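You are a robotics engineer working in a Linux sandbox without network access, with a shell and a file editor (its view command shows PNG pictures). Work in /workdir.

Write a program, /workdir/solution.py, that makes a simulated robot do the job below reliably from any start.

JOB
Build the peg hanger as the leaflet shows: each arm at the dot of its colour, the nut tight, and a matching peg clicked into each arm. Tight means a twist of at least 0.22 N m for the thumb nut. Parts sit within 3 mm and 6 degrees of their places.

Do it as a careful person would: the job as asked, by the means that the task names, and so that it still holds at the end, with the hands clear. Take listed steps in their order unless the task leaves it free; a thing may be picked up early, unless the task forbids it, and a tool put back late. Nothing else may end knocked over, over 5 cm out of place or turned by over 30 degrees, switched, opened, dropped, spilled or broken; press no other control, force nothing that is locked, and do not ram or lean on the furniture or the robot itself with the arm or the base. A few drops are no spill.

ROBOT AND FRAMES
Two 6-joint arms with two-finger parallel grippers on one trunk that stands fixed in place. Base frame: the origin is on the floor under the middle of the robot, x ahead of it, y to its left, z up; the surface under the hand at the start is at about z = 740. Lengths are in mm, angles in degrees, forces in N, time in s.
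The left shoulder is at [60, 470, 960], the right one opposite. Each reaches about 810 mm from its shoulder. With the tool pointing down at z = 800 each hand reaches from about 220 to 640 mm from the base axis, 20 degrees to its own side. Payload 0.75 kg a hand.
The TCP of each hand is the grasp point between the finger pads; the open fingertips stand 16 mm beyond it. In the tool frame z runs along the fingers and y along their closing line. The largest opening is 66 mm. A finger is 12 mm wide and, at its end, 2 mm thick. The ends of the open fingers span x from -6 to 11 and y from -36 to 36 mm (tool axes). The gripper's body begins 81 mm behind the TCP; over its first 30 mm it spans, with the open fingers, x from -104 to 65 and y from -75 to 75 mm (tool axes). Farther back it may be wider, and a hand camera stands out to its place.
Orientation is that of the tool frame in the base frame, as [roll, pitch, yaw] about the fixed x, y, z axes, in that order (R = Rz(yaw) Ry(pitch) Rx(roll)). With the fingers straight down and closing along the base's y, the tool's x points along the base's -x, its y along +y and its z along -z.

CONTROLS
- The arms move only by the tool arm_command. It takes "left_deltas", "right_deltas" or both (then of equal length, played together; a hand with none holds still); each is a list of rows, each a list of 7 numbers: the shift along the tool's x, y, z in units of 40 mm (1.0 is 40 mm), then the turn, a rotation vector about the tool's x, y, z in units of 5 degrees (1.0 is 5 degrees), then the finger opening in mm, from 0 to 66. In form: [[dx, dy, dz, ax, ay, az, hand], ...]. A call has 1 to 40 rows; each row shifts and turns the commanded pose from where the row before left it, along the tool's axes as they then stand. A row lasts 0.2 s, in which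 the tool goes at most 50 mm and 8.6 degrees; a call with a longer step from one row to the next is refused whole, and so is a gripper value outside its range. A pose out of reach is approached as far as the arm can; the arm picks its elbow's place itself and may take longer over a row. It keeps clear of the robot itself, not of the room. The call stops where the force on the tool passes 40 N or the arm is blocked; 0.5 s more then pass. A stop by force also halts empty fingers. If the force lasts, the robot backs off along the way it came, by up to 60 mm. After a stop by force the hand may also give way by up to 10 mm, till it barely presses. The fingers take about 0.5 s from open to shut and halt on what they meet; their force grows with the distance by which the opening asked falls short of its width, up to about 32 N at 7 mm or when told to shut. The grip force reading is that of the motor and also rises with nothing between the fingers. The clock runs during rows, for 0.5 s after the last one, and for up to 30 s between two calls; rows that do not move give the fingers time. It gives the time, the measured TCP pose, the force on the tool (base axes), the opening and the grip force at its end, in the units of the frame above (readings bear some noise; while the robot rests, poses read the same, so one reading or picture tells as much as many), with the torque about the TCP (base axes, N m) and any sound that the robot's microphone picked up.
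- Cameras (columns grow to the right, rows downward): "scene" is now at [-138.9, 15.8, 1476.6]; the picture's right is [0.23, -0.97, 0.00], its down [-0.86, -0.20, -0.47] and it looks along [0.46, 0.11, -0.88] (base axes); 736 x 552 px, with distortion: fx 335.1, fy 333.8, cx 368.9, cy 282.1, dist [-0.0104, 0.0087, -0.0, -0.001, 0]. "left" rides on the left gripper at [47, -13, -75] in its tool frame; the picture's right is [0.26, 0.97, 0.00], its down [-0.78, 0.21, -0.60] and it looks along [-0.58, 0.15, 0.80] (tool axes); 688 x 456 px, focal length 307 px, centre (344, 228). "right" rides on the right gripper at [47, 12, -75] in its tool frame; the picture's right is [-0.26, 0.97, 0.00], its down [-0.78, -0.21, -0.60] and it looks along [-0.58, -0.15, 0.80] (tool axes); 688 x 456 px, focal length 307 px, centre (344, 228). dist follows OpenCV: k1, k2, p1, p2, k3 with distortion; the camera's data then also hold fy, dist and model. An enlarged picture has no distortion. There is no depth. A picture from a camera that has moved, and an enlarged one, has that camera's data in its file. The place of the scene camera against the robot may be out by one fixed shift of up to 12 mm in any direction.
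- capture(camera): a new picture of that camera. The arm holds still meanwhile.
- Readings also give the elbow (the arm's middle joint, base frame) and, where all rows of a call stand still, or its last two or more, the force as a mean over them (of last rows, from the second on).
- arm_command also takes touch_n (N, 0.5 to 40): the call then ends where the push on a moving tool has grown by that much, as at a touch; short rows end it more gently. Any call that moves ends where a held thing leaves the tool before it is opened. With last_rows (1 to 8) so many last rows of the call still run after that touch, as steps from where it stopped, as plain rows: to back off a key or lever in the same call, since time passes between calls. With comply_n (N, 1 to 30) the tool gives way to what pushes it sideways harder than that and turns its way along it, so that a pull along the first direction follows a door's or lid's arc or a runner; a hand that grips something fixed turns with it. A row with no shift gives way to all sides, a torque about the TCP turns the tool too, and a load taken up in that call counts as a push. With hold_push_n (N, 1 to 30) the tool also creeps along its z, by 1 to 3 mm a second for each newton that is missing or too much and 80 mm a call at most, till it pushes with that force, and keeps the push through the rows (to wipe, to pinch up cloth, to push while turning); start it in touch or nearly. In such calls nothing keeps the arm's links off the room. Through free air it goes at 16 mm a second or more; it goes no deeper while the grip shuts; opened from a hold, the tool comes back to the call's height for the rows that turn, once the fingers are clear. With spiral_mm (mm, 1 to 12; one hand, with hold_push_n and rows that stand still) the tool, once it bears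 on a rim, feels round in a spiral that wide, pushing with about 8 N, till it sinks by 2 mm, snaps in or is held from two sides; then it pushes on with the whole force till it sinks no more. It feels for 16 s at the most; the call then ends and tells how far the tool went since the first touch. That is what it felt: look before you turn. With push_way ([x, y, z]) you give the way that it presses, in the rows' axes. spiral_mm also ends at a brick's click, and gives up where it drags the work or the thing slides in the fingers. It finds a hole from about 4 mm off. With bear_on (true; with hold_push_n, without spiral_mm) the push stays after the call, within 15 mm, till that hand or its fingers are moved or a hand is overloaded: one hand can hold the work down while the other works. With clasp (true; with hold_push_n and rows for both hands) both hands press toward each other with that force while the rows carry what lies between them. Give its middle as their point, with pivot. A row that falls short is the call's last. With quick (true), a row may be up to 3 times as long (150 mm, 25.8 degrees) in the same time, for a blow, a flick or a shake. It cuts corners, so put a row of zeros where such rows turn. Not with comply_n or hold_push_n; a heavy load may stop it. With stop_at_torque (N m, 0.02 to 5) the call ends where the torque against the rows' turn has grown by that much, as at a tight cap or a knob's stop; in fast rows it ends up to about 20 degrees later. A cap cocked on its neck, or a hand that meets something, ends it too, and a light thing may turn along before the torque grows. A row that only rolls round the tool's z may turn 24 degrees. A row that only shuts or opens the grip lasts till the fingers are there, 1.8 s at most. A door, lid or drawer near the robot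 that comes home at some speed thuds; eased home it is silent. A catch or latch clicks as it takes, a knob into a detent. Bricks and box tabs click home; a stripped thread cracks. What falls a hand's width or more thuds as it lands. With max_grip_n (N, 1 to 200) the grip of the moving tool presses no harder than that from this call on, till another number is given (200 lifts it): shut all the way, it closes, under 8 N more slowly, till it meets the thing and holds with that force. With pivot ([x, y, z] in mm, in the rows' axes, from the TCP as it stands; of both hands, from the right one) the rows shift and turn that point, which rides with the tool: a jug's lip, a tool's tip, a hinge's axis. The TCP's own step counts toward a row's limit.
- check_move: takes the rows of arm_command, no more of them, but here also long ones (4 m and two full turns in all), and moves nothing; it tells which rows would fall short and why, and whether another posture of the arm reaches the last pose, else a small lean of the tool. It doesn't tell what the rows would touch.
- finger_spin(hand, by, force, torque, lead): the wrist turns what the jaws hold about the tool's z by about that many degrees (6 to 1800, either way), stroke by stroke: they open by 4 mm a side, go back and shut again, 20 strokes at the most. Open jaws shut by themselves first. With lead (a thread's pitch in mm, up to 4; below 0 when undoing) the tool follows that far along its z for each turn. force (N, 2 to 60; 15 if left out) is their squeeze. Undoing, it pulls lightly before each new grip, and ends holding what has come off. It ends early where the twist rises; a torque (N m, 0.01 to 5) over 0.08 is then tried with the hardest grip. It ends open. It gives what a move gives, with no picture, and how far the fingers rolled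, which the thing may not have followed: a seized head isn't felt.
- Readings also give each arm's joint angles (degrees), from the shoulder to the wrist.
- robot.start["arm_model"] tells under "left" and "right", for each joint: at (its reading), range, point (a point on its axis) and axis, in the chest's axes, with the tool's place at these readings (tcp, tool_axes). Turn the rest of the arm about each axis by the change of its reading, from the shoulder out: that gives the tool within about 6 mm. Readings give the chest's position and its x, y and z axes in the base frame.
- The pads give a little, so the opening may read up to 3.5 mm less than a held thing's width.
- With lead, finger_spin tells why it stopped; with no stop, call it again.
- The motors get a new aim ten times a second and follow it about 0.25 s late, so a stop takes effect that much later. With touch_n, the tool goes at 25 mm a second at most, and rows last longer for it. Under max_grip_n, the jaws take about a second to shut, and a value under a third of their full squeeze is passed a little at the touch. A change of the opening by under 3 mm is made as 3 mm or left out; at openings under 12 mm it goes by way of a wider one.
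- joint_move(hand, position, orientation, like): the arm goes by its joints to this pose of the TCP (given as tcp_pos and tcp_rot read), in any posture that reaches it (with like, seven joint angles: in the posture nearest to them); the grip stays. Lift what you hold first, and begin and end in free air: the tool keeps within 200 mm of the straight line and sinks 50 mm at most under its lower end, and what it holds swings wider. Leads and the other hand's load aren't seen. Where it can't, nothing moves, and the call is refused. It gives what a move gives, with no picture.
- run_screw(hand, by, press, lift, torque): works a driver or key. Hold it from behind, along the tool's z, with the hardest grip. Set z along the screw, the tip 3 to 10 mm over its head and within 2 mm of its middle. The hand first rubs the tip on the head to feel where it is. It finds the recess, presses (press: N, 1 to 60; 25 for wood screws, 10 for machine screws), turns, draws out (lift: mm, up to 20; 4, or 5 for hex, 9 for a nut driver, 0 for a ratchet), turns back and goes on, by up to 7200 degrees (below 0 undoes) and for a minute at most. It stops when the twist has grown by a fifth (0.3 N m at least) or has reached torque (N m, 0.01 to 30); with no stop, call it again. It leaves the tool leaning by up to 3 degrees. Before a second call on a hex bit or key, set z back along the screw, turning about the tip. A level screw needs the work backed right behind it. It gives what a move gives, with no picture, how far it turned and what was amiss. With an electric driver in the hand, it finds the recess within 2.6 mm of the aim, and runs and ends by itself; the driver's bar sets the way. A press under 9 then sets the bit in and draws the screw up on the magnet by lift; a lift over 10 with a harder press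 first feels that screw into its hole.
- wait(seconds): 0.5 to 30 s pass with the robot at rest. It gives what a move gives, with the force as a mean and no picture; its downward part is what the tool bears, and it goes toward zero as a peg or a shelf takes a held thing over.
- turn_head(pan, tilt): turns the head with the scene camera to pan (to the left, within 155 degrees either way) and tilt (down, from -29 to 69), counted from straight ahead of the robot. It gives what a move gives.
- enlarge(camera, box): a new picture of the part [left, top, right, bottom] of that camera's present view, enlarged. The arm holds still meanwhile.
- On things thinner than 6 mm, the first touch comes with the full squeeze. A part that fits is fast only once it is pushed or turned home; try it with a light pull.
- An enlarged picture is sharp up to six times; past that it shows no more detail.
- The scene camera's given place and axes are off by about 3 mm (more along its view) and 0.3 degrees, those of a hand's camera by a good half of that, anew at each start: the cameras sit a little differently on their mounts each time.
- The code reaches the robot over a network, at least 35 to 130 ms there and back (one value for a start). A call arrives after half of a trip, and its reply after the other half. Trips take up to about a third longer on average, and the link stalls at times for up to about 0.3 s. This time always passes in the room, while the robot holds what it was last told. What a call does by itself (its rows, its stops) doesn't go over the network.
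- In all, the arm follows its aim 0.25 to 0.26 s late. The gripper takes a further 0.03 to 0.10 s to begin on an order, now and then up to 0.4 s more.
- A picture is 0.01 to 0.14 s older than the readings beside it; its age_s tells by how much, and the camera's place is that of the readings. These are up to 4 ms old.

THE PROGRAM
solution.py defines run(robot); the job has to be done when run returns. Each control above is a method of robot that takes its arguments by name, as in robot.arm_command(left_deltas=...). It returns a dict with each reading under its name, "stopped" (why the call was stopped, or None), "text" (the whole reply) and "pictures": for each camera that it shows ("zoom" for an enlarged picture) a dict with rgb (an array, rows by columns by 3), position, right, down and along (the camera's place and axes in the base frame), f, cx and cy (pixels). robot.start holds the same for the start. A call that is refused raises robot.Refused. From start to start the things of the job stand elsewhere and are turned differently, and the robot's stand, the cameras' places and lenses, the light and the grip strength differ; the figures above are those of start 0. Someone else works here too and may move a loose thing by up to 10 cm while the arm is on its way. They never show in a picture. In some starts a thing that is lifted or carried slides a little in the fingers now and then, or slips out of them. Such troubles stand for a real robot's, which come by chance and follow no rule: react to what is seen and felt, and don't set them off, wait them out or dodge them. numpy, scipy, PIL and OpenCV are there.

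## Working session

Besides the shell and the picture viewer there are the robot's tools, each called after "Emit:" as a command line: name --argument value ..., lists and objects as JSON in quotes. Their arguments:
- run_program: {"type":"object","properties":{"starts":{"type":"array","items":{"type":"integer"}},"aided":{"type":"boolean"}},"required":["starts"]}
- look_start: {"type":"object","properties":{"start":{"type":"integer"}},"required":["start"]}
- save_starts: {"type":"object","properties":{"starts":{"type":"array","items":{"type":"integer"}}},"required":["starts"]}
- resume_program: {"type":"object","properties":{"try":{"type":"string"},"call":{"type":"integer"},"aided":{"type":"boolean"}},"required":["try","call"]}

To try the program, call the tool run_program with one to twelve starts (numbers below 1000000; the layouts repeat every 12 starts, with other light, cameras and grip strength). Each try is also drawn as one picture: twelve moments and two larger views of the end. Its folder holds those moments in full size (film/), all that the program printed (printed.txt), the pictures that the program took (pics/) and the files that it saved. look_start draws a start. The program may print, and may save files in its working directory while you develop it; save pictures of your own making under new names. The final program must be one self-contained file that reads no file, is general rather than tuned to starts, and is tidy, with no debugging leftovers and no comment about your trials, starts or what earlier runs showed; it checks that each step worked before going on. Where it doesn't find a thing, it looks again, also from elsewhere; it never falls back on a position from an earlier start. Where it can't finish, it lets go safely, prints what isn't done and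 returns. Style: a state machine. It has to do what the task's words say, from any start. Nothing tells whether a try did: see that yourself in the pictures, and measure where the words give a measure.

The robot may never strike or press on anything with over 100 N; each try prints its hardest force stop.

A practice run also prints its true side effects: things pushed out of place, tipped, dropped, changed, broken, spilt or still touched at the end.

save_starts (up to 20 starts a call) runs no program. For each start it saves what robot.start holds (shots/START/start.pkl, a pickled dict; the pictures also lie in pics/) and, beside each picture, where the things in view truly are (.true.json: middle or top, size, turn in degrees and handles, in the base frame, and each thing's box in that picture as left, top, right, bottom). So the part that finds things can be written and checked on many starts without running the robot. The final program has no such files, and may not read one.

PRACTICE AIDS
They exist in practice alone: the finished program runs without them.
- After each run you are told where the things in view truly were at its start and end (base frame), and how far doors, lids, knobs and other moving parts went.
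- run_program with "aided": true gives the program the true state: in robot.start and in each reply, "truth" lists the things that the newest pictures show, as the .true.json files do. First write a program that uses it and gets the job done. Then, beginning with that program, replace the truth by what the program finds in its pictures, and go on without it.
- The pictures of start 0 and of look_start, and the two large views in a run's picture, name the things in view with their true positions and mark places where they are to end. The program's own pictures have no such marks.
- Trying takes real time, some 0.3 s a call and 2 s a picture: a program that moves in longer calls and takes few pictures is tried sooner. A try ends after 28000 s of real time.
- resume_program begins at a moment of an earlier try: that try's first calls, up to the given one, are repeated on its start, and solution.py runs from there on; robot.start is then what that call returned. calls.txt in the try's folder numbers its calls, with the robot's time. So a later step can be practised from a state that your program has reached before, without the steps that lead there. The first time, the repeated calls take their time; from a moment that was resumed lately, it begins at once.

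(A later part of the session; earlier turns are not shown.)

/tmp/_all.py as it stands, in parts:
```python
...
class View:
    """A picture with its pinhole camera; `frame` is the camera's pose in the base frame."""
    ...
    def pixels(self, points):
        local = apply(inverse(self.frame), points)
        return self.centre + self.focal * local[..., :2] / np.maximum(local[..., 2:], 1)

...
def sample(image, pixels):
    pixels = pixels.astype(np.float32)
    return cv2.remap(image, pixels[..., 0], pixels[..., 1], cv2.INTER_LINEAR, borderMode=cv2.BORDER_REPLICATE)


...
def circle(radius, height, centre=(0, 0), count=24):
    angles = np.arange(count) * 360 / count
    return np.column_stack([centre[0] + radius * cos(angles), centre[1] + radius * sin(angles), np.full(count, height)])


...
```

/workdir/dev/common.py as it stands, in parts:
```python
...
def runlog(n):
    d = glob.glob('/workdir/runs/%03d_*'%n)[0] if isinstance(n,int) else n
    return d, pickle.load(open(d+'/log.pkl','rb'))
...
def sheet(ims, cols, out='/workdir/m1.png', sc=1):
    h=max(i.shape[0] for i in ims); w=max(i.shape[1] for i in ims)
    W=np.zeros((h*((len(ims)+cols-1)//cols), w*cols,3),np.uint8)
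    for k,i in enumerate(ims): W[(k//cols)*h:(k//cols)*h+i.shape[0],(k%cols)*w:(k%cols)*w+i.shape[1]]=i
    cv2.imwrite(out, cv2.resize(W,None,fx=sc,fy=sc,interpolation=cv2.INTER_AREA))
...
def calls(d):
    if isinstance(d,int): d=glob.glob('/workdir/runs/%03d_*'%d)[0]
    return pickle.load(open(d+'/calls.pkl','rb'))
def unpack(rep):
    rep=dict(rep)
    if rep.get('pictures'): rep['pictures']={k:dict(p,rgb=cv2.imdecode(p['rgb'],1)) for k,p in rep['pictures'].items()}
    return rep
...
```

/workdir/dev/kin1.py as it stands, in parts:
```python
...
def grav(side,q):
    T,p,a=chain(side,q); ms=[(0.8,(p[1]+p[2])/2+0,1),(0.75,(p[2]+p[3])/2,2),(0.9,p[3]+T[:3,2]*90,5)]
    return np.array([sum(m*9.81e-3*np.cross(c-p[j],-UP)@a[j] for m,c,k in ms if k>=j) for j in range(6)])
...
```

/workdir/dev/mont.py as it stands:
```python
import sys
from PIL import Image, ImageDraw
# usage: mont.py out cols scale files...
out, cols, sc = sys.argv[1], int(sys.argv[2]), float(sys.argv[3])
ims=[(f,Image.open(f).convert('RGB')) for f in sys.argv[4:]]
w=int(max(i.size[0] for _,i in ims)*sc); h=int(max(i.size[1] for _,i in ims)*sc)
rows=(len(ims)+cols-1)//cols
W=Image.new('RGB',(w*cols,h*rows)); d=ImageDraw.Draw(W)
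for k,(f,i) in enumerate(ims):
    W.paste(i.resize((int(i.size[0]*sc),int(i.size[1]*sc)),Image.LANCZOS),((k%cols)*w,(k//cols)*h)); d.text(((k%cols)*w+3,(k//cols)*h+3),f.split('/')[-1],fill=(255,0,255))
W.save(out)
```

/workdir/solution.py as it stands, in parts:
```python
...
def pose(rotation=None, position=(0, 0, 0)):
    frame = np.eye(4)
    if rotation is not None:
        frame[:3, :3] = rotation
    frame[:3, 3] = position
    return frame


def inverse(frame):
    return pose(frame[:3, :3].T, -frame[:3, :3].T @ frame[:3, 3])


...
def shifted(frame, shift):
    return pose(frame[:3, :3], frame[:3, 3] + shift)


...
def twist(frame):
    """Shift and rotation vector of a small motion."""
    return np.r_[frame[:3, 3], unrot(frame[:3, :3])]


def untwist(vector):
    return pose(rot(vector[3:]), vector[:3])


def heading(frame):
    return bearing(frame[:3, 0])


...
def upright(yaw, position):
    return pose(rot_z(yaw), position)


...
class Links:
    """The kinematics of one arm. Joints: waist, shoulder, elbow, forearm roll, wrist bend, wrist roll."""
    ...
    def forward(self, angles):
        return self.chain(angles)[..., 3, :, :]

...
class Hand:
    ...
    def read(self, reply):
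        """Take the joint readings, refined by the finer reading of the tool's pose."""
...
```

View /workdir/m1.png

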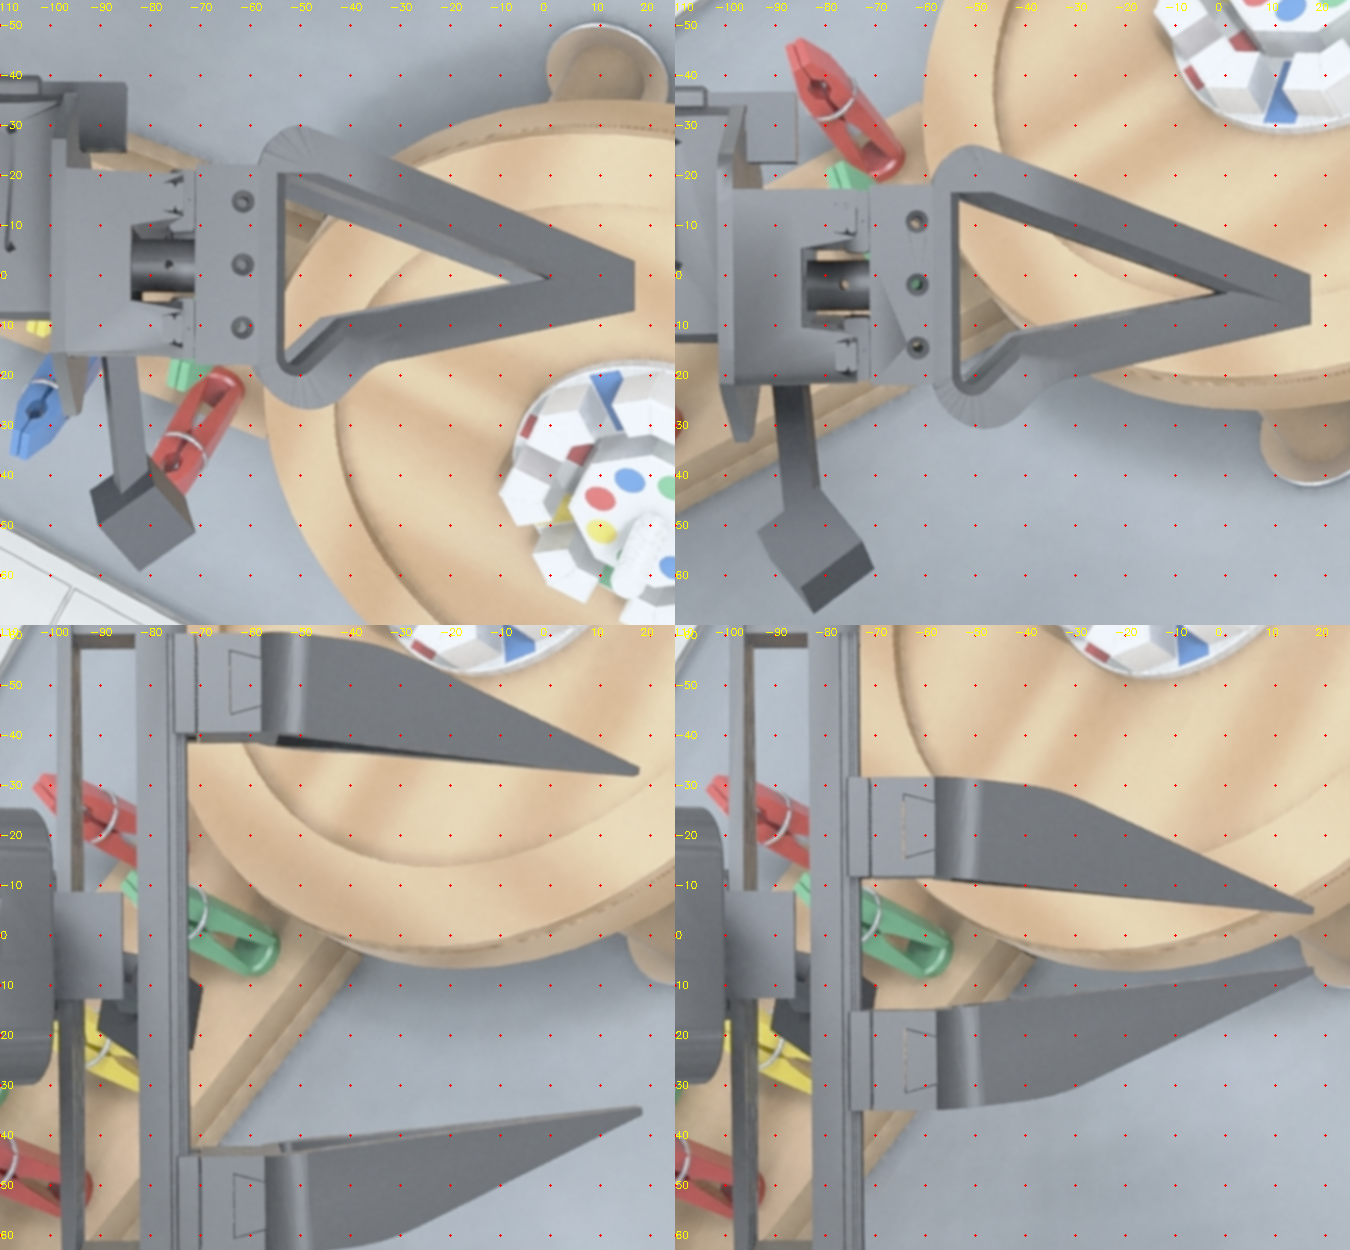

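View /workdir/m2.png

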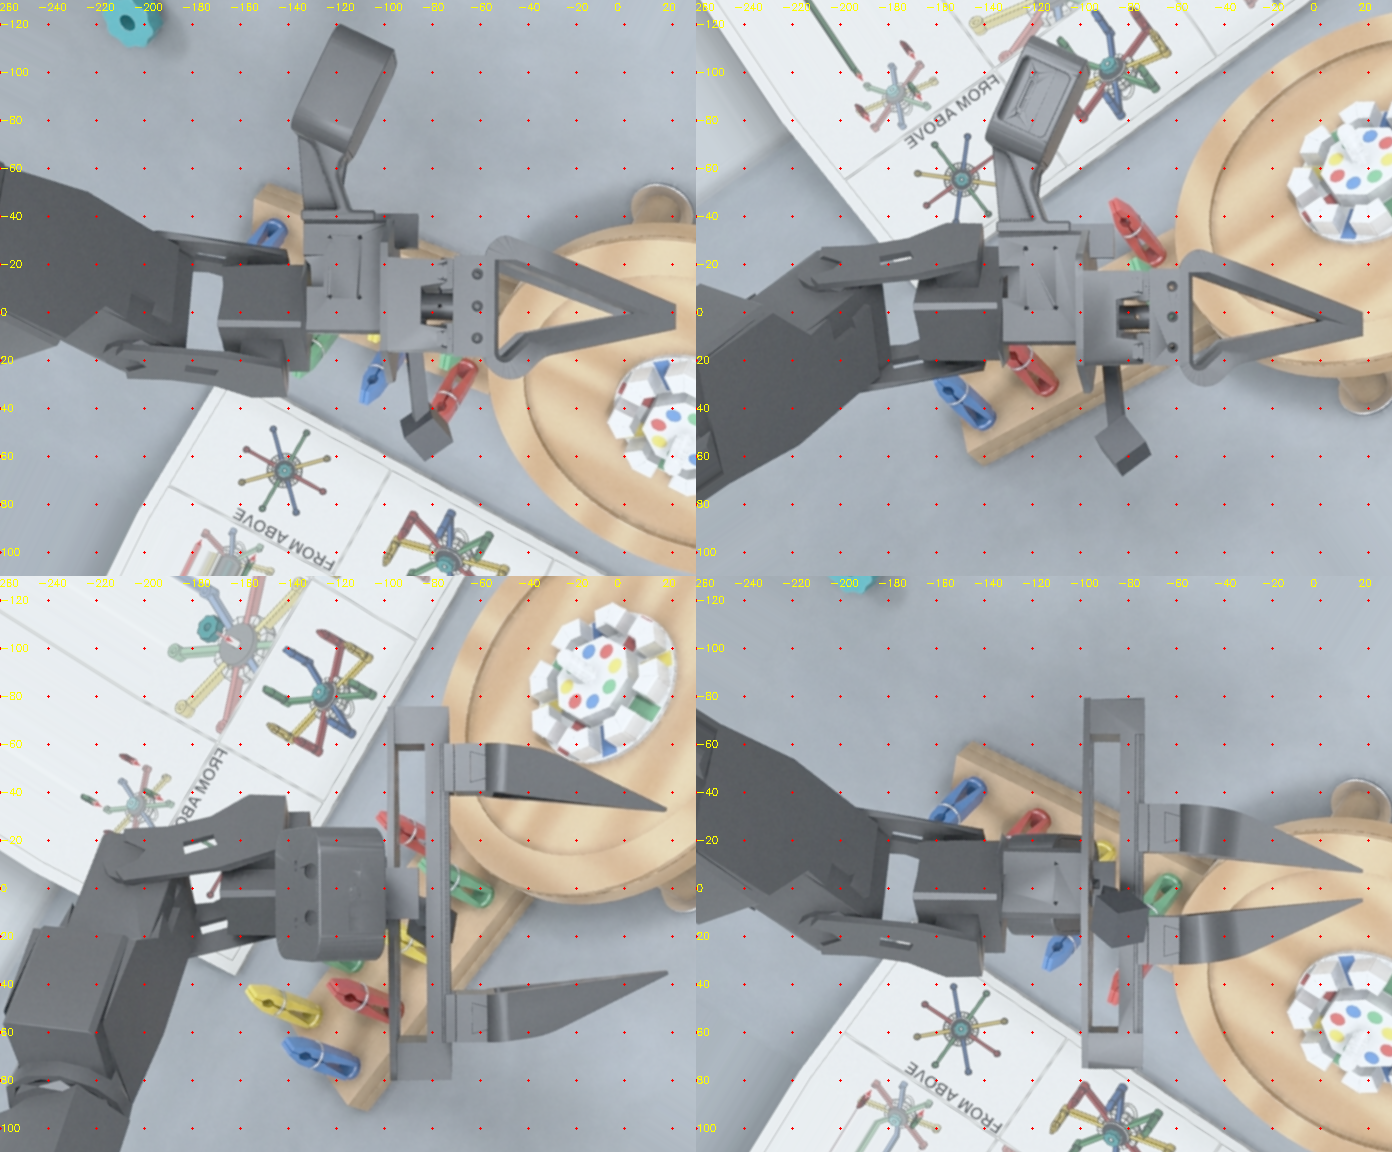

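```bash
cd /workdir/dev; cat > replay.py <<'EOF'
from common import *
class Done(BaseException): pass
class Replay:
    class Refused(Exception): pass
    def __init__(s,d,stop=None):
        s.C=calls(d); s.start=unpack(s.C[0][2]); s.calls=[0]; s.t=0; s.stop=stop or len(s.C)
    def __getattr__(s,name):
        def call(**kw):
            i=len(s.calls)
            if i>=s.stop: raise Done()
            n,k,rep=s.C[i]; s.calls.append(0)
            if n!=name: print('DIVERGED at',i,n,name); raise Done()
            if isinstance(rep,str): raise s.Refused(rep)
            s.t=rep.get('time_s',s.t); return unpack(rep)
        return call
def load(path):
    ns={'__name__':'solution'}; exec(compile(open(path).read(),path,'exec'),ns); return ns
EOF
cat > kin3.py <<'EOF'
from replay import *
from kin1b import *
EOF
sed -n '1,/^for run/p' kin1.py | head -n -1 > kin1b.py
cat >> kin3.py <<'EOF'
ns=load('/workdir/runs/009_start0/solution.py'); ns['REC']=r=Replay(9); ns['note']=lambda *a:0
hands,eyes,HUB,cols=ns['setup'](r)
A=[(rd,given,seen,w) for c,given,rd,seen,w in eyes.sightings if c=='right']
d,L=runlog('/workdir/runs/006_start0')
B=[(np.delete(l['q'],2),l['cam'],inverse(l['cam'])@l['F'],np.linalg.cholesky(np.linalg.inv(l['cov']+np.diag([.2]*3+[.03]*3)**2)).T) for l in L if l['kind']=='see' and l['side']=='right' and l['share']>.7]
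K=Links('right')
for S in [A,B,A+B]:
  for sg,bl in [(1e-4,1e-4),(.5,1e-4),(1e-4,.5)]:
    G=[grav('right',s[0]) for s in S]
    def res(x,raw=False):
        out=[]
        for (q,given,seen,w),g in zip(S,G):
            F=K.forward(q+x[:6]+g*x[6:12]+np.tanh(g/.05)*x[24:30])@inverse(K.forward(q))@given@untwist(x[12:18])@seen
            e=twist(inverse(F)@HUB@untwist(x[18:24])); out.append(e if raw else w@e)
        return np.array(out) if raw else np.r_[np.concatenate(out),x/np.r_[[2.]*6,[sg]*6,2,2,3,.2,.2,.2,8,8,8,.4,.4,.4,[bl]*6]]
    r=least_squares(res,np.zeros(30),loss='soft_l1'); e=res(r.x,True)
    print(len(S),sg,bl,'cost %.1f'%r.cost,np.median(np.abs(e),0),'off',r.x[:6],'sag',r.x[6:12],'bl',r.x[24:],'hub',r.x[18:24])
    if sg+bl<.01 and len(S)!=21: print(np.c_[[s[0] for s in S],e].round(1))
EOF
python3 kin3.py
```

```text
5 0.0001 0.0001 cost 6.1 [0.07 0.17 0.12 0.06 0.05 0.02] off [-0.37 -0.1   0.1   2.29 -3.34 -1.3 ] sag [-0. -0.  0.  0. -0. -0.] bl [ 0. -0.  0.  0. -0.  0.] hub [ 4.42  2.    0.62  0.01 -0.11  0.06]
[[ 49.8  21.   79.5  -0.8  51.6   1.8  -0.1   0.1  -0.2   0.   -0.1   0. ]
 [ 38.1  40.8  70.3  38.1  42.2 -62.    0.   -0.2  -0.2   0.    0.    0. ]
 [ 44.3  35.2  76.8  22.1  34.2  24.4   0.1   0.1   0.1  -0.1   0.   -0. ]
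 [ 53.4  34.9  77.6 -26.5  34.4 -23.2   0.    0.2   0.1   0.1   0.1   0.1]
 [ 58.9  42.6  66.9 -40.5  45.   62.    0.1  -0.2  -0.   -0.1  -0.1  -0.1]]
5 0.5 0.0001 cost 4.9 [0.07 0.08 0.07 0.04 0.05 0.04] off [-0.39  0.15 -0.14  2.29 -3.15 -1.34] sag [-0.   -0.02  0.06  0.12 -0.46 -0.  ] bl [-0.  0. -0.  0. -0.  0.] hub [ 4.06  1.15  0.28 -0.05 -0.09  0.08]
5 0.0001 0.5 cost 5.6 [0.06 0.18 0.1  0.05 0.05 0.01] off [-0.37 -0.04  0.21  2.29 -3.23 -1.31] sag [ 0. -0.  0. -0. -0. -0.] bl [-0.   -0.    0.01  0.07 -0.11  0.  ] hub [ 3.92  1.42 -1.31 -0.09 -0.02  0.07]
16 0.0001 0.0001 cost 134.2 [0.15 0.32 0.28 0.06 0.05 0.1 ] off [-0.35  0.44 -0.56  2.26 -3.09 -1.05] sag [ 0.  0.  0.  0.  0. -0.] bl [ 0.  0. -0.  0.  0.  0.] hub [ 4.38  3.28 -0.32  0.14  0.1   0.04]
[[  48.3   38.7   74.2   -1.8   27.7    0.7   -0.3    0.4    0.1    0.1    0.     0.1]
 [  38.9   41.4   73.3   42.6   34.8  -63.9    0.3    0.2   -0.3    0.    -0.1   -0.1]
 [  58.1   42.1   72.7  -45.1   35.7   64.6   -0.2   -0.    -0.2   -0.1    0.1    0.1]
 [  49.6   34.9   65.1   -1.7   58.5    1.3    0.    -0.     0.1    0.1   -0.     0.1]
 [  48.5   33.6   97.     6.2   -3.1   -7.7    0.1    0.     0.1    0.1    0.     0.2]
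 [  48.7   33.6   95.7   17.    -0.6  -12.1    1.4   -2.7   -0.8   -0.1   -0.1   -0.1]
 [  50.    31.2   98.2   56.1   -1.4    0.    -0.1    1.5    1.2   -0.    -0.     0. ]
 [  51.9   24.2  101.   140.9   -4.6  -34.     2.3   -0.7    1.4   -0.1   -0.2   -0.2]
 [  47.2   32.4   94.2 -115.2   -1.7   19.    -0.1    3.1    2.6    0.3    0.     0.3]
 [  47.3   31.6   94.5  -10.6   -1.6 -132.2    5.    -2.3    2.1    0.2    0.1   -0.2]
 [  42.6   26.4   91.8   38.9   16.1   -4.6   -0.2   -0.6   -0.6   -0.1    0.    -0.1]
 [  37.8   42.1   74.1   72.5   23.6 -173.3   -0.1    0.3   -0.1   -0.     0.2    0.1]
 [  37.8   42.1   73.9   69.7   23.9 -170.    -0.     0.1   -0.1   -0.     0.1    0. ]
 [  37.8   42.1   73.7   66.5   24.3 -164.5   -0.1    0.3   -0.2   -0.     0.1    0. ]
 [  37.8   42.1   73.6   68.3   24.1 -168.3    0.1    0.3   -0.1    0.     0.     0. ]
 [  37.8   42.    73.5   68.6   24.1 -171.7   -0.2    0.3   -0.3   -0.     0.1    0. ]]
16 0.5 0.0001 cost 117.3 [0.17 0.17 0.18 0.06 0.07 0.12] off [-0.43 -0.65 -1.14  2.31 -3.1  -1.21] sag [0.   0.13 0.14 0.09 0.58 0.  ] bl [ 0. -0. -0.  0.  0.  0.] hub [ 4.39  1.54 -0.43  0.04  0.1   0.07]
16 0.0001 0.5 cost 124.3 [0.28 0.39 0.4  0.1  0.08 0.12] off [-0.3   1.25 -1.28  2.28 -3.14 -0.73] sag [-0.  0.  0.  0. -0. -0.] bl [-0.    0.07 -0.07  0.05  0.28  0.  ] hub [ 4.18  4.87 -4.86  0.16  0.52  0.01]
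21 0.0001 0.0001 cost 144.6 [0.19 0.24 0.21 0.07 0.07 0.08] off [-0.38  0.28 -0.49  2.27 -3.1  -1.17] sag [ 0.  0.  0.  0. -0.  0.] bl [ 0.  0. -0.  0.  0.  0.] hub [ 4.88  3.02  1.15  0.15 -0.05  0.05]
21 0.5 0.0001 cost 130.9 [0.14 0.19 0.16 0.04 0.07 0.1 ] off [-0.41 -0.48 -1.27  2.31 -3.1  -1.23] sag [0.   0.08 0.29 0.17 0.38 0.  ] bl [-0. -0. -0.  0.  0.  0.] hub [ 3.11  0.5   0.51 -0.02  0.11  0.07]
21 0.0001 0.5 cost 143.2 [0.22 0.28 0.24 0.06 0.08 0.11] off [-0.39  0.54 -0.58  2.27 -3.11 -1.14] sag [ 0.  0.  0.  0. -0. -0.] bl [ 0.    0.03 -0.04  0.06  0.06  0.  ] hub [ 4.68  2.79 -1.56  0.03  0.11  0.05]
```

```bash
cd /workdir/dev; cat > kin4.py <<'EOF'
from replay import *
from kin1b import *
ns=load('/workdir/runs/009_start0/solution.py'); ns['REC']=r=Replay(9); ns['note']=lambda *a:0
hands,eyes,HUB,cols=ns['setup'](r)
S0=list(eyes.sightings)
def from6(run):
    d,L=runlog('/workdir/runs/'+run)
    return [(l['side'],l['cam'],np.delete(l['q'],2),inverse(l['cam'])@l['F'],np.linalg.cholesky(np.linalg.inv(l['cov']+np.diag([.2]*3+[.03]*3)**2)).T) for l in L if l['kind']=='see' and l['share']>.7 and l['q'][5]>10 and '_p' in l['name']],[l for l in L if l['kind']=='hub'][0]['F']
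K={s:Links(s) for s in('left','right')}
for nm,S,HB in [('0 new',S0[1:],HUB),('0 all',S0[1:]+from6('006_start0')[0],HUB),('9',*from6('006_start9'))]:
  HB=upright(heading(HB),[HB[0,3],HB[1,3],831])
  for bs,sg,sc in [(1e-4,1e-4,1e-5),(3,1e-4,1e-5),(1e-4,.3,1e-5),(1e-4,1e-4,.02)]:
    G=[grav(s[0],s[2]) for s in S]
    def res(x,raw=False):
        out=[]
        for (c,given,q,seen,w),g in zip(S,G):
            y=x[:21] if c=='left' else x[21:42]
            F=shifted(K[c].forward(q+y[:6]+g*y[15:21]),y[12:15])@inverse(K[c].forward(q))@given@untwist(y[6:12])@pose(seen[:3,:3],seen[:3,3]*(1+x[48]))
            e=twist(inverse(F)@HB@untwist(x[42:48])); out.append(e if raw else w@e)
        return np.array(out) if raw else np.r_[np.concatenate(out),x/sig]
    sig=np.r_[np.tile(np.r_[.6,.6,.6,2,2,2,1.2,1.2,2,.15,.15,.15,[bs]*3,[sg]*6],2),20,20,2,.1,.1,9,sc]
    r=least_squares(res,np.zeros(49),x_scale=sig,max_nfev=12); e=res(r.x,True); x=r.x
    print(nm,len(S),bs,sg,sc,'cost %.1f'%r.cost,e.std(0),'hub',x[42:48],'scale %.4f'%x[48]); print('    L',x[:9],x[12:15] if bs>1 else x[15:21] if sg>.1 else ''); print('    R',x[21:30],x[33:36] if bs>1 else x[36:42] if sg>.1 else '')
EOF
python3 kin4.py
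```

```text
0 new 10 0.0001 0.0001 1e-05 cost 15.3 [0.24 0.23 0.27 0.07 0.05 0.05] hub [2.16 2.82 2.36 0.   0.02 0.29] scale 0.0000
    L [-1.05 -0.13  0.22  0.94  0.09 -0.14  0.92 -0.37  2.14] 
    R [-0.19 -0.06  0.1   2.3  -3.27 -1.33 -1.    0.34  4.31] 
0 new 10 3 0.0001 1e-05 cost 14.4 [0.24 0.22 0.27 0.06 0.05 0.05] hub [ 1.85  1.86  1.15 -0.    0.02  0.16] scale 0.0000
    L [-0.86 -0.12  0.17  0.94  0.1  -0.09  0.85 -0.31  2.15] [ 0.94  0.79 -1.49]
    R [-0.24 -0.03  0.05  2.3  -3.28 -1.28 -0.93  0.29  4.48] [-0.98 -0.84 -1.09]
0 new 10 0.0001 0.3 1e-05 cost 13.6 [0.22 0.19 0.23 0.05 0.05 0.04] hub [ 1.71  2.29  2.39 -0.    0.03  0.26] scale 0.0000
    L [-0.99 -0.29 -0.08  0.95  0.09 -0.11  0.88 -0.33  2.14] [-0.    0.02  0.08 -0.04  0.01  0.  ]
    R [-0.19 -0.03 -0.04  2.3  -3.15 -1.31 -1.05  0.35  3.99] [-0.   -0.01  0.05  0.13 -0.33  0.  ]
0 new 10 0.0001 0.0001 0.02 cost 15.3 [0.26 0.24 0.29 0.06 0.05 0.05] hub [2.21 2.83 2.33 0.   0.02 0.29] scale 0.0009
    L [-1.06 -0.14  0.22  0.94  0.09 -0.14  0.92 -0.35  2.02] 
    R [-0.19 -0.06  0.1   2.3  -3.28 -1.34 -1.01  0.36  4.19] 
0 all 26 0.0001 0.0001 1e-05 cost 27.2 [0.21 0.2  0.23 0.04 0.04 0.04] hub [1.9  3.76 2.24 0.05 0.02 0.28] scale -0.0000
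    L [-1.11 -0.24  0.38  0.95  0.07 -0.22  0.95 -0.5   2.31] 
    R [-0.13 -0.01  0.01  2.28 -3.27 -1.22 -0.91  0.12  4.53] 
0 all 26 3 0.0001 1e-05 cost 25.7 [0.21 0.19 0.22 0.04 0.04 0.04] hub [1.56 2.46 0.95 0.03 0.04 0.12] scale -0.0000
    L [-0.88 -0.2   0.31  0.95  0.08 -0.15  0.91 -0.52  2.41] [ 1.05  0.85 -1.26]
    R [-0.2   0.05 -0.03  2.29 -3.28 -1.16 -0.8   0.1   4.63] [-1.09 -0.9  -0.87]
0 all 26 0.0001 0.3 1e-05 cost 24.5 [0.21 0.17 0.2  0.04 0.04 0.04] hub [1.24 2.91 2.34 0.04 0.04 0.23] scale -0.0000
    L [-1.01 -0.3   0.08  0.95  0.11 -0.18  0.94 -0.33  2.13] [ 0.    0.01  0.07 -0.02 -0.07 -0.  ]
    R [-0.13 -0.19 -0.25  2.28 -3.17 -1.19 -0.93  0.19  4.1 ] [ 0.    0.01  0.11  0.14 -0.26 -0.  ]
0 all 26 0.0001 0.0001 0.02 cost 27.1 [0.19 0.19 0.22 0.04 0.04 0.04] hub [1.78 3.72 2.28 0.05 0.02 0.28] scale -0.0011
    L [-1.1  -0.25  0.39  0.95  0.07 -0.22  0.95 -0.54  2.47] 
    R [-0.12 -0.01  0.01  2.28 -3.26 -1.21 -0.9   0.12  4.65] 
9 22 0.0001 0.0001 1e-05 cost 20.2 [0.1  0.11 0.1  0.08 0.06 0.06] hub [-5.45 -2.98  4.95  0.   -0.17 -0.35] scale -0.0000
    L [ 0.39 -0.49  0.23  0.19 -1.19  2.64  0.92  0.04 -1.28] 
    R [ 0.1  -0.12 -0.26 -1.04  1.8   1.26  0.71  0.56 -1.81] 
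9 22 3 0.0001 1e-05 cost 16.5 [0.1  0.11 0.11 0.04 0.07 0.04] hub [-5.79 -2.79  2.05  0.02 -0.14 -0.33] scale 0.0000
    L [ 0.47 -0.28  0.01  0.19 -1.17  2.72  0.86 -0.07 -1.04] [-0.32  1.54 -1.92]
    R [ 0.24 -0.02 -0.38 -1.04  1.81  1.37  0.76  0.56 -1.69] [ 0.45 -1.48 -2.7 ]
9 22 0.0001 0.3 1e-05 cost 17.5 [0.1  0.1  0.09 0.1  0.05 0.06] hub [-5.7  -3.11  4.55  0.01 -0.15 -0.36] scale -0.0000
    L [ 0.41 -0.4   0.12  0.19 -1.19  2.65  0.93 -0.04 -1.24] [ 0.   -0.01  0.03  0.08  0.01  0.  ]
    R [ 0.1  -0.16 -0.23 -1.02  1.82  1.28  0.71  0.28 -1.64] [-0.   -0.    0.01  0.35  0.04 -0.  ]
9 22 0.0001 0.0001 0.02 cost 20.2 [0.1  0.11 0.11 0.08 0.06 0.06] hub [-5.5  -2.97  4.97  0.01 -0.17 -0.35] scale -0.0006
    L [ 0.39 -0.5   0.23  0.19 -1.18  2.64  0.92  0.02 -1.2 ] 
    R [ 0.1  -0.12 -0.25 -1.04  1.8   1.26  0.71  0.54 -1.73] 
```

```bash
cd /workdir/dev; cat > v12.py <<'EOF'
from common import *
ims=[]
for n in range(12):
    S=pickle.load(open('/workdir/shots/%d/start.pkl'%n,'rb')); v=View(S['pictures']['scene'])
    X,Y=np.meshgrid(np.arange(1000,150,-2.7),np.arange(650,-650,-2.7),indexing='ij'); P=np.stack([X,Y,0*X+742],-1)
    im=sample(S['pictures']['scene']['rgb'],v.pixels(P))[:,:,::-1].copy()
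    for x in range(200,1001,100):
        for y in range(-600,601,100): cv2.circle(im,(int((650-y)/2.7),int((1000-x)/2.7)),1,(0,0,255),-1)
    cv2.putText(im,str(n),(3,15),0,.6,(255,0,255),2); ims.append(im)
sheet(ims,3)
EOF
python3 v12.py
```

```text
(no output)
```

View /workdir/m1.png

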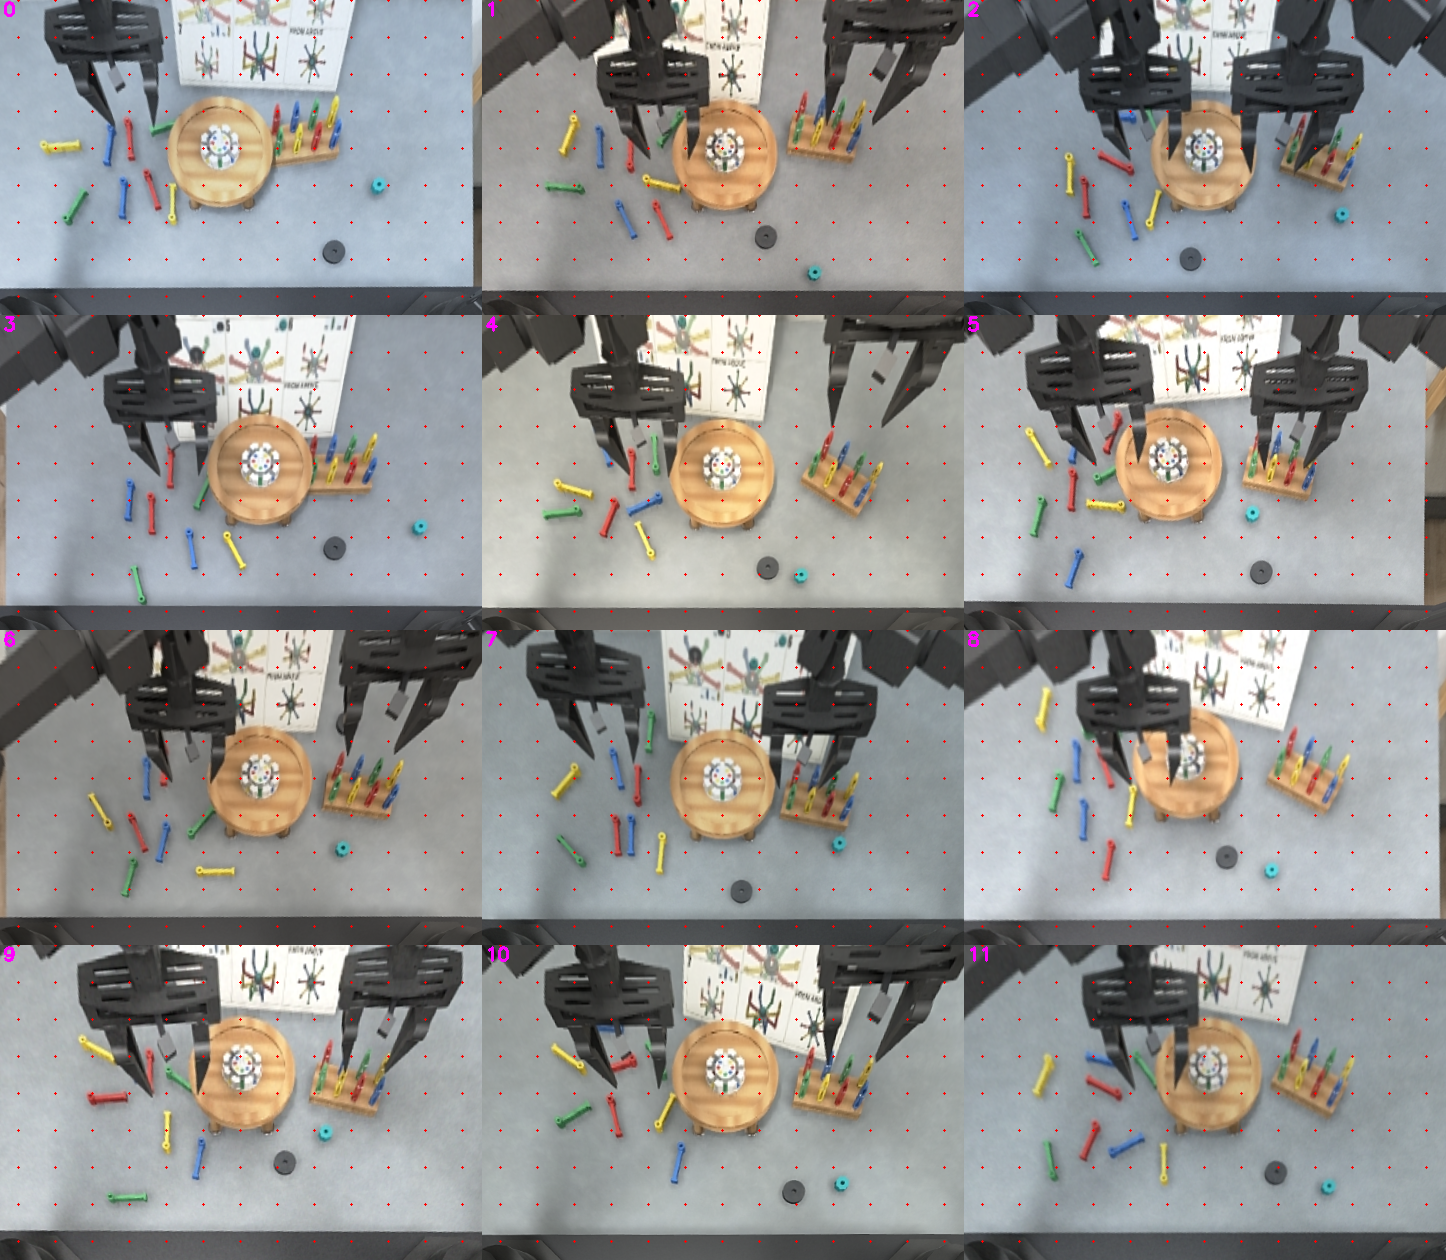

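```bash
cd /workdir; python3 - <<'EOF'
import json,glob
for n in range(12):
    f=glob.glob('shots/%d/pics/*scene*.true.json'%n)[0]; T=json.load(open(f))
    T=T if isinstance(T,list) else T.get('things',T)
    if n==1: print(T[0])
    print(n,' '.join('%s(%d,%d,%d|%d)'%(t['name'].split()[-1][0],*t.get('middle',t.get('top')),t.get('turn',t.get('turned',0)) or 0) for t in T if 'peg' not in t['name']))
EOF
python3 - <<'EOF'
import cv2
ims=[]
for n,(x,y) in [(1,(250,90)),(3,(250,60)),(7,(250,70))]:
    import glob
    im=cv2.imread(glob.glob('/workdir/shots/%d/pics/*scene.png'%n)[0]); ims.append(cv2.resize(im[10:270,230:560],None,fx=1.5,fy=1.5,interpolation=cv2.INTER_CUBIC))
cv2.imwrite('/workdir/m1.png',cv2.hconcat(ims))
EOF
```

```text
Traceback (most recent call last):
  File "<stdin>", line 6, in <module>
  File "<stdin>", line 6, in <genexpr>
TypeError: Value after * must be an iterable, not NoneType
```

View /workdir/m1.png

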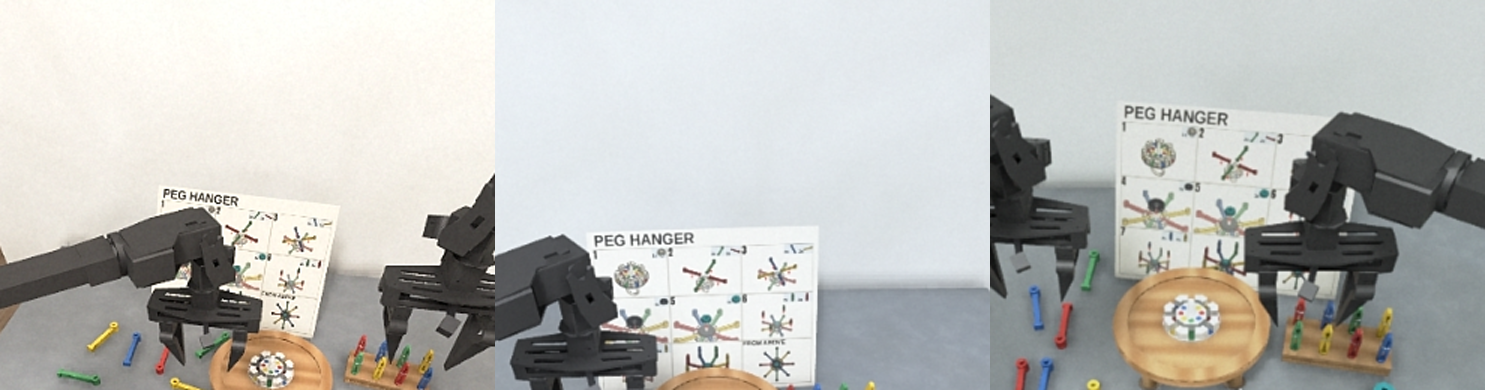

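```bash
cd /workdir; head -c 500 shots/1/pics/*scene*.true.json; echo; python3 - <<'EOF'
import json,glob
for n in range(12):
    f=glob.glob('shots/%d/pics/*scene*.true.json'%n)[0]; T=json.load(open(f))
    T=T if isinstance(T,list) else T.get('things',T)
    def g(t):
        p=[v for k,v in t.items() if ('middle' in k or 'top' in k) and v][0]; a=[v for k,v in t.items() if 'turn' in k]
        return '%s(%d,%d,%d|%s)'%(t['name'].split()[-1][0],*p,a[0] if a else '')
    print(n,' '.join(g(t) for t in T if 'peg' not in t['name']))
EOF
```

```text
{"time_s": 0.0, "things": [{"name": "hanger arm", "centre": [588.0, 250.0, 749.0], "size": [101.0, 19.0, 18.0], "yaw": 180.0, "tilt": 0, "foot_top_z": [740.0, 758.0], "box": [333, 241, 343, 260]}, {"name": "hanger arm", "centre": [500.0, 166.0, 749.0], "size": [101.0, 19.0, 18.0], "yaw": 76.0, "tilt": 0, "foot_top_z": [740.0, 758.0], "box": [344, 262, 373, 277]}, {"name": "hanger arm", "centre": [493.0, 426.0, 749.0], "size": [101.0, 19.0, 18.0], "yaw": -95.0, "tilt": 0, "foot_top_z": [740.0, 75Traceback (most recent call last):
  File "<stdin>", line 8, in <module>
  File "<stdin>", line 8, in <genexpr>
  File "<stdin>", line 7, in g
TypeError: %d format: a real number is required, not str
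```

```bash
cd /workdir; python3 - <<'EOF'
import json,glob,cv2
for n in range(12):
    f=glob.glob('shots/%d/pics/*scene*.true.json'%n)[0]; T=json.load(open(f))['things']
    print(n,' '.join('%s(%d,%d,%d|%d)'%(t['name'].split()[-1][0],*t['centre'],t['yaw']) for t in T if 'peg' not in t['name']))
ims=[]
for n,(x,y) in [(1,(330,230)),(5,(300,230))]:
    im=cv2.imread(glob.glob('/workdir/shots/%d/pics/*scene.png'%n)[0]); ims.append(cv2.resize(im[y-30:y+90,x-20:x+140],None,fx=4,fy=4,interpolation=cv2.INTER_CUBIC))
cv2.imwrite('/workdir/m1.png',cv2.hconcat(ims))
EOF
```

```text
0 a(618,296,749|5) a(444,181,749|179) a(438,443,749|150) a(603,351,749|-8) a(482,236,749|18) a(600,480,749|94) a(655,192,749|-72) a(460,314,749|-4) d(316,-251,744|-135)
1 a(588,250,749|180) a(500,166,749|76) a(493,426,749|-95) a(600,332,749|1) a(405,165,749|24) a(629,414,749|-21) a(648,144,749|-37) a(407,263,749|26) d(362,-113,744|29)
2 a(558,230,749|-117) a(433,131,749|164) a(331,308,749|30) a(683,229,749|-95) a(465,313,749|3) a(524,353,749|0) a(647,130,749|-161) a(405,195,749|16) d(304,34,744|112)
3 a(583,184,749|-2) a(361,14,749|28) a(269,269,749|-166) a(495,293,749|-5) a(459,234,749|1) a(742,320,749|-141) a(522,95,749|-24) a(366,127,749|8) d(371,-255,744|102)
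4 a(589,242,749|0) a(398,206,749|-156) a(474,429,749|-83) a(653,320,749|21) a(460,302,749|-21) a(535,398,749|73) a(631,179,749|-176) a(496,207,749|-65) d(326,-124,744|106)
5 a(660,255,749|-21) a(471,271,749|-96) a(440,451,749|-15) a(635,353,749|-11) a(510,361,749|-4) a(618,448,749|31) a(560,258,749|121) a(304,355,749|-19) d(300,-142,744|105)
6 a(623,200,749|-2) a(337,63,749|91) a(323,292,749|-16) a(586,246,749|0) a(443,270,749|22) a(498,368,749|-149) a(469,100,749|139) a(416,202,749|-14) d(738,-294,744|-58)
7 a(578,228,749|180) a(394,164,749|-5) a(401,406,749|-138) a(623,284,749|13) a(442,283,749|3) a(587,420,749|-40) a(723,195,749|-5) a(443,245,749|-1) d(295,-51,744|170)
8 a(623,267,749|18) a(517,198,749|-8) a(558,397,749|-14) a(639,344,749|0) a(376,259,749|-11) a(779,431,749|169) a(717,276,749|93) a(484,325,749|-2) d(386,-56,744|113)
9 a(639,242,749|0) a(480,196,749|178) a(307,302,749|92) a(666,281,749|6) a(570,354,749|95) a(694,378,749|62) a(613,157,749|55) a(410,113,749|-11) d(403,-116,744|172)
10 a(662,282,749|-71) a(538,157,749|154) a(533,402,749|122) a(765,321,749|86) a(528,292,749|13) a(679,412,749|-127) a(676,182,749|-154) a(404,124,749|-13) d(329,-182,744|-34)
11 a(602,273,749|-118) a(399,116,749|-179) a(409,417,749|-169) a(674,272,749|-105) a(461,311,749|-23) a(632,434,749|-22) a(649,163,749|36) a(449,216,749|118) d(379,-182,744|129)
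```

View /workdir/m1.png

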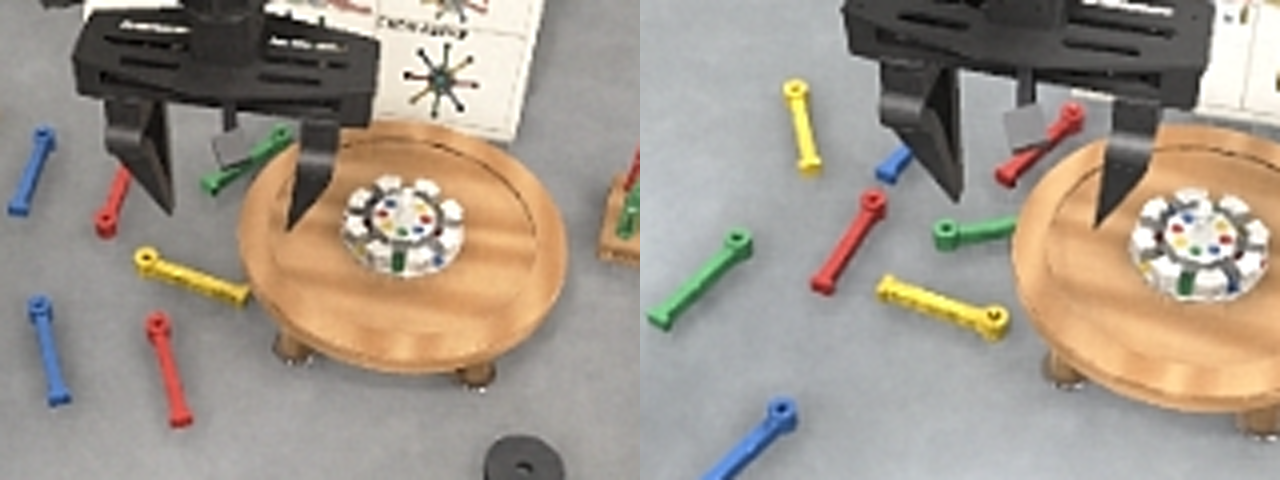

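```bash
cd /workdir; python3 dev/mont.py m1.png 3 0.7 runs/004_start0/nut1_z.png runs/004_start0/nut2_z.png runs/004_start0/disc1_z.png runs/004_start0/disc2_z.png runs/004_start0/peg1_z.png runs/005_start0/arm3_z.png
```

```text
(no output)
```

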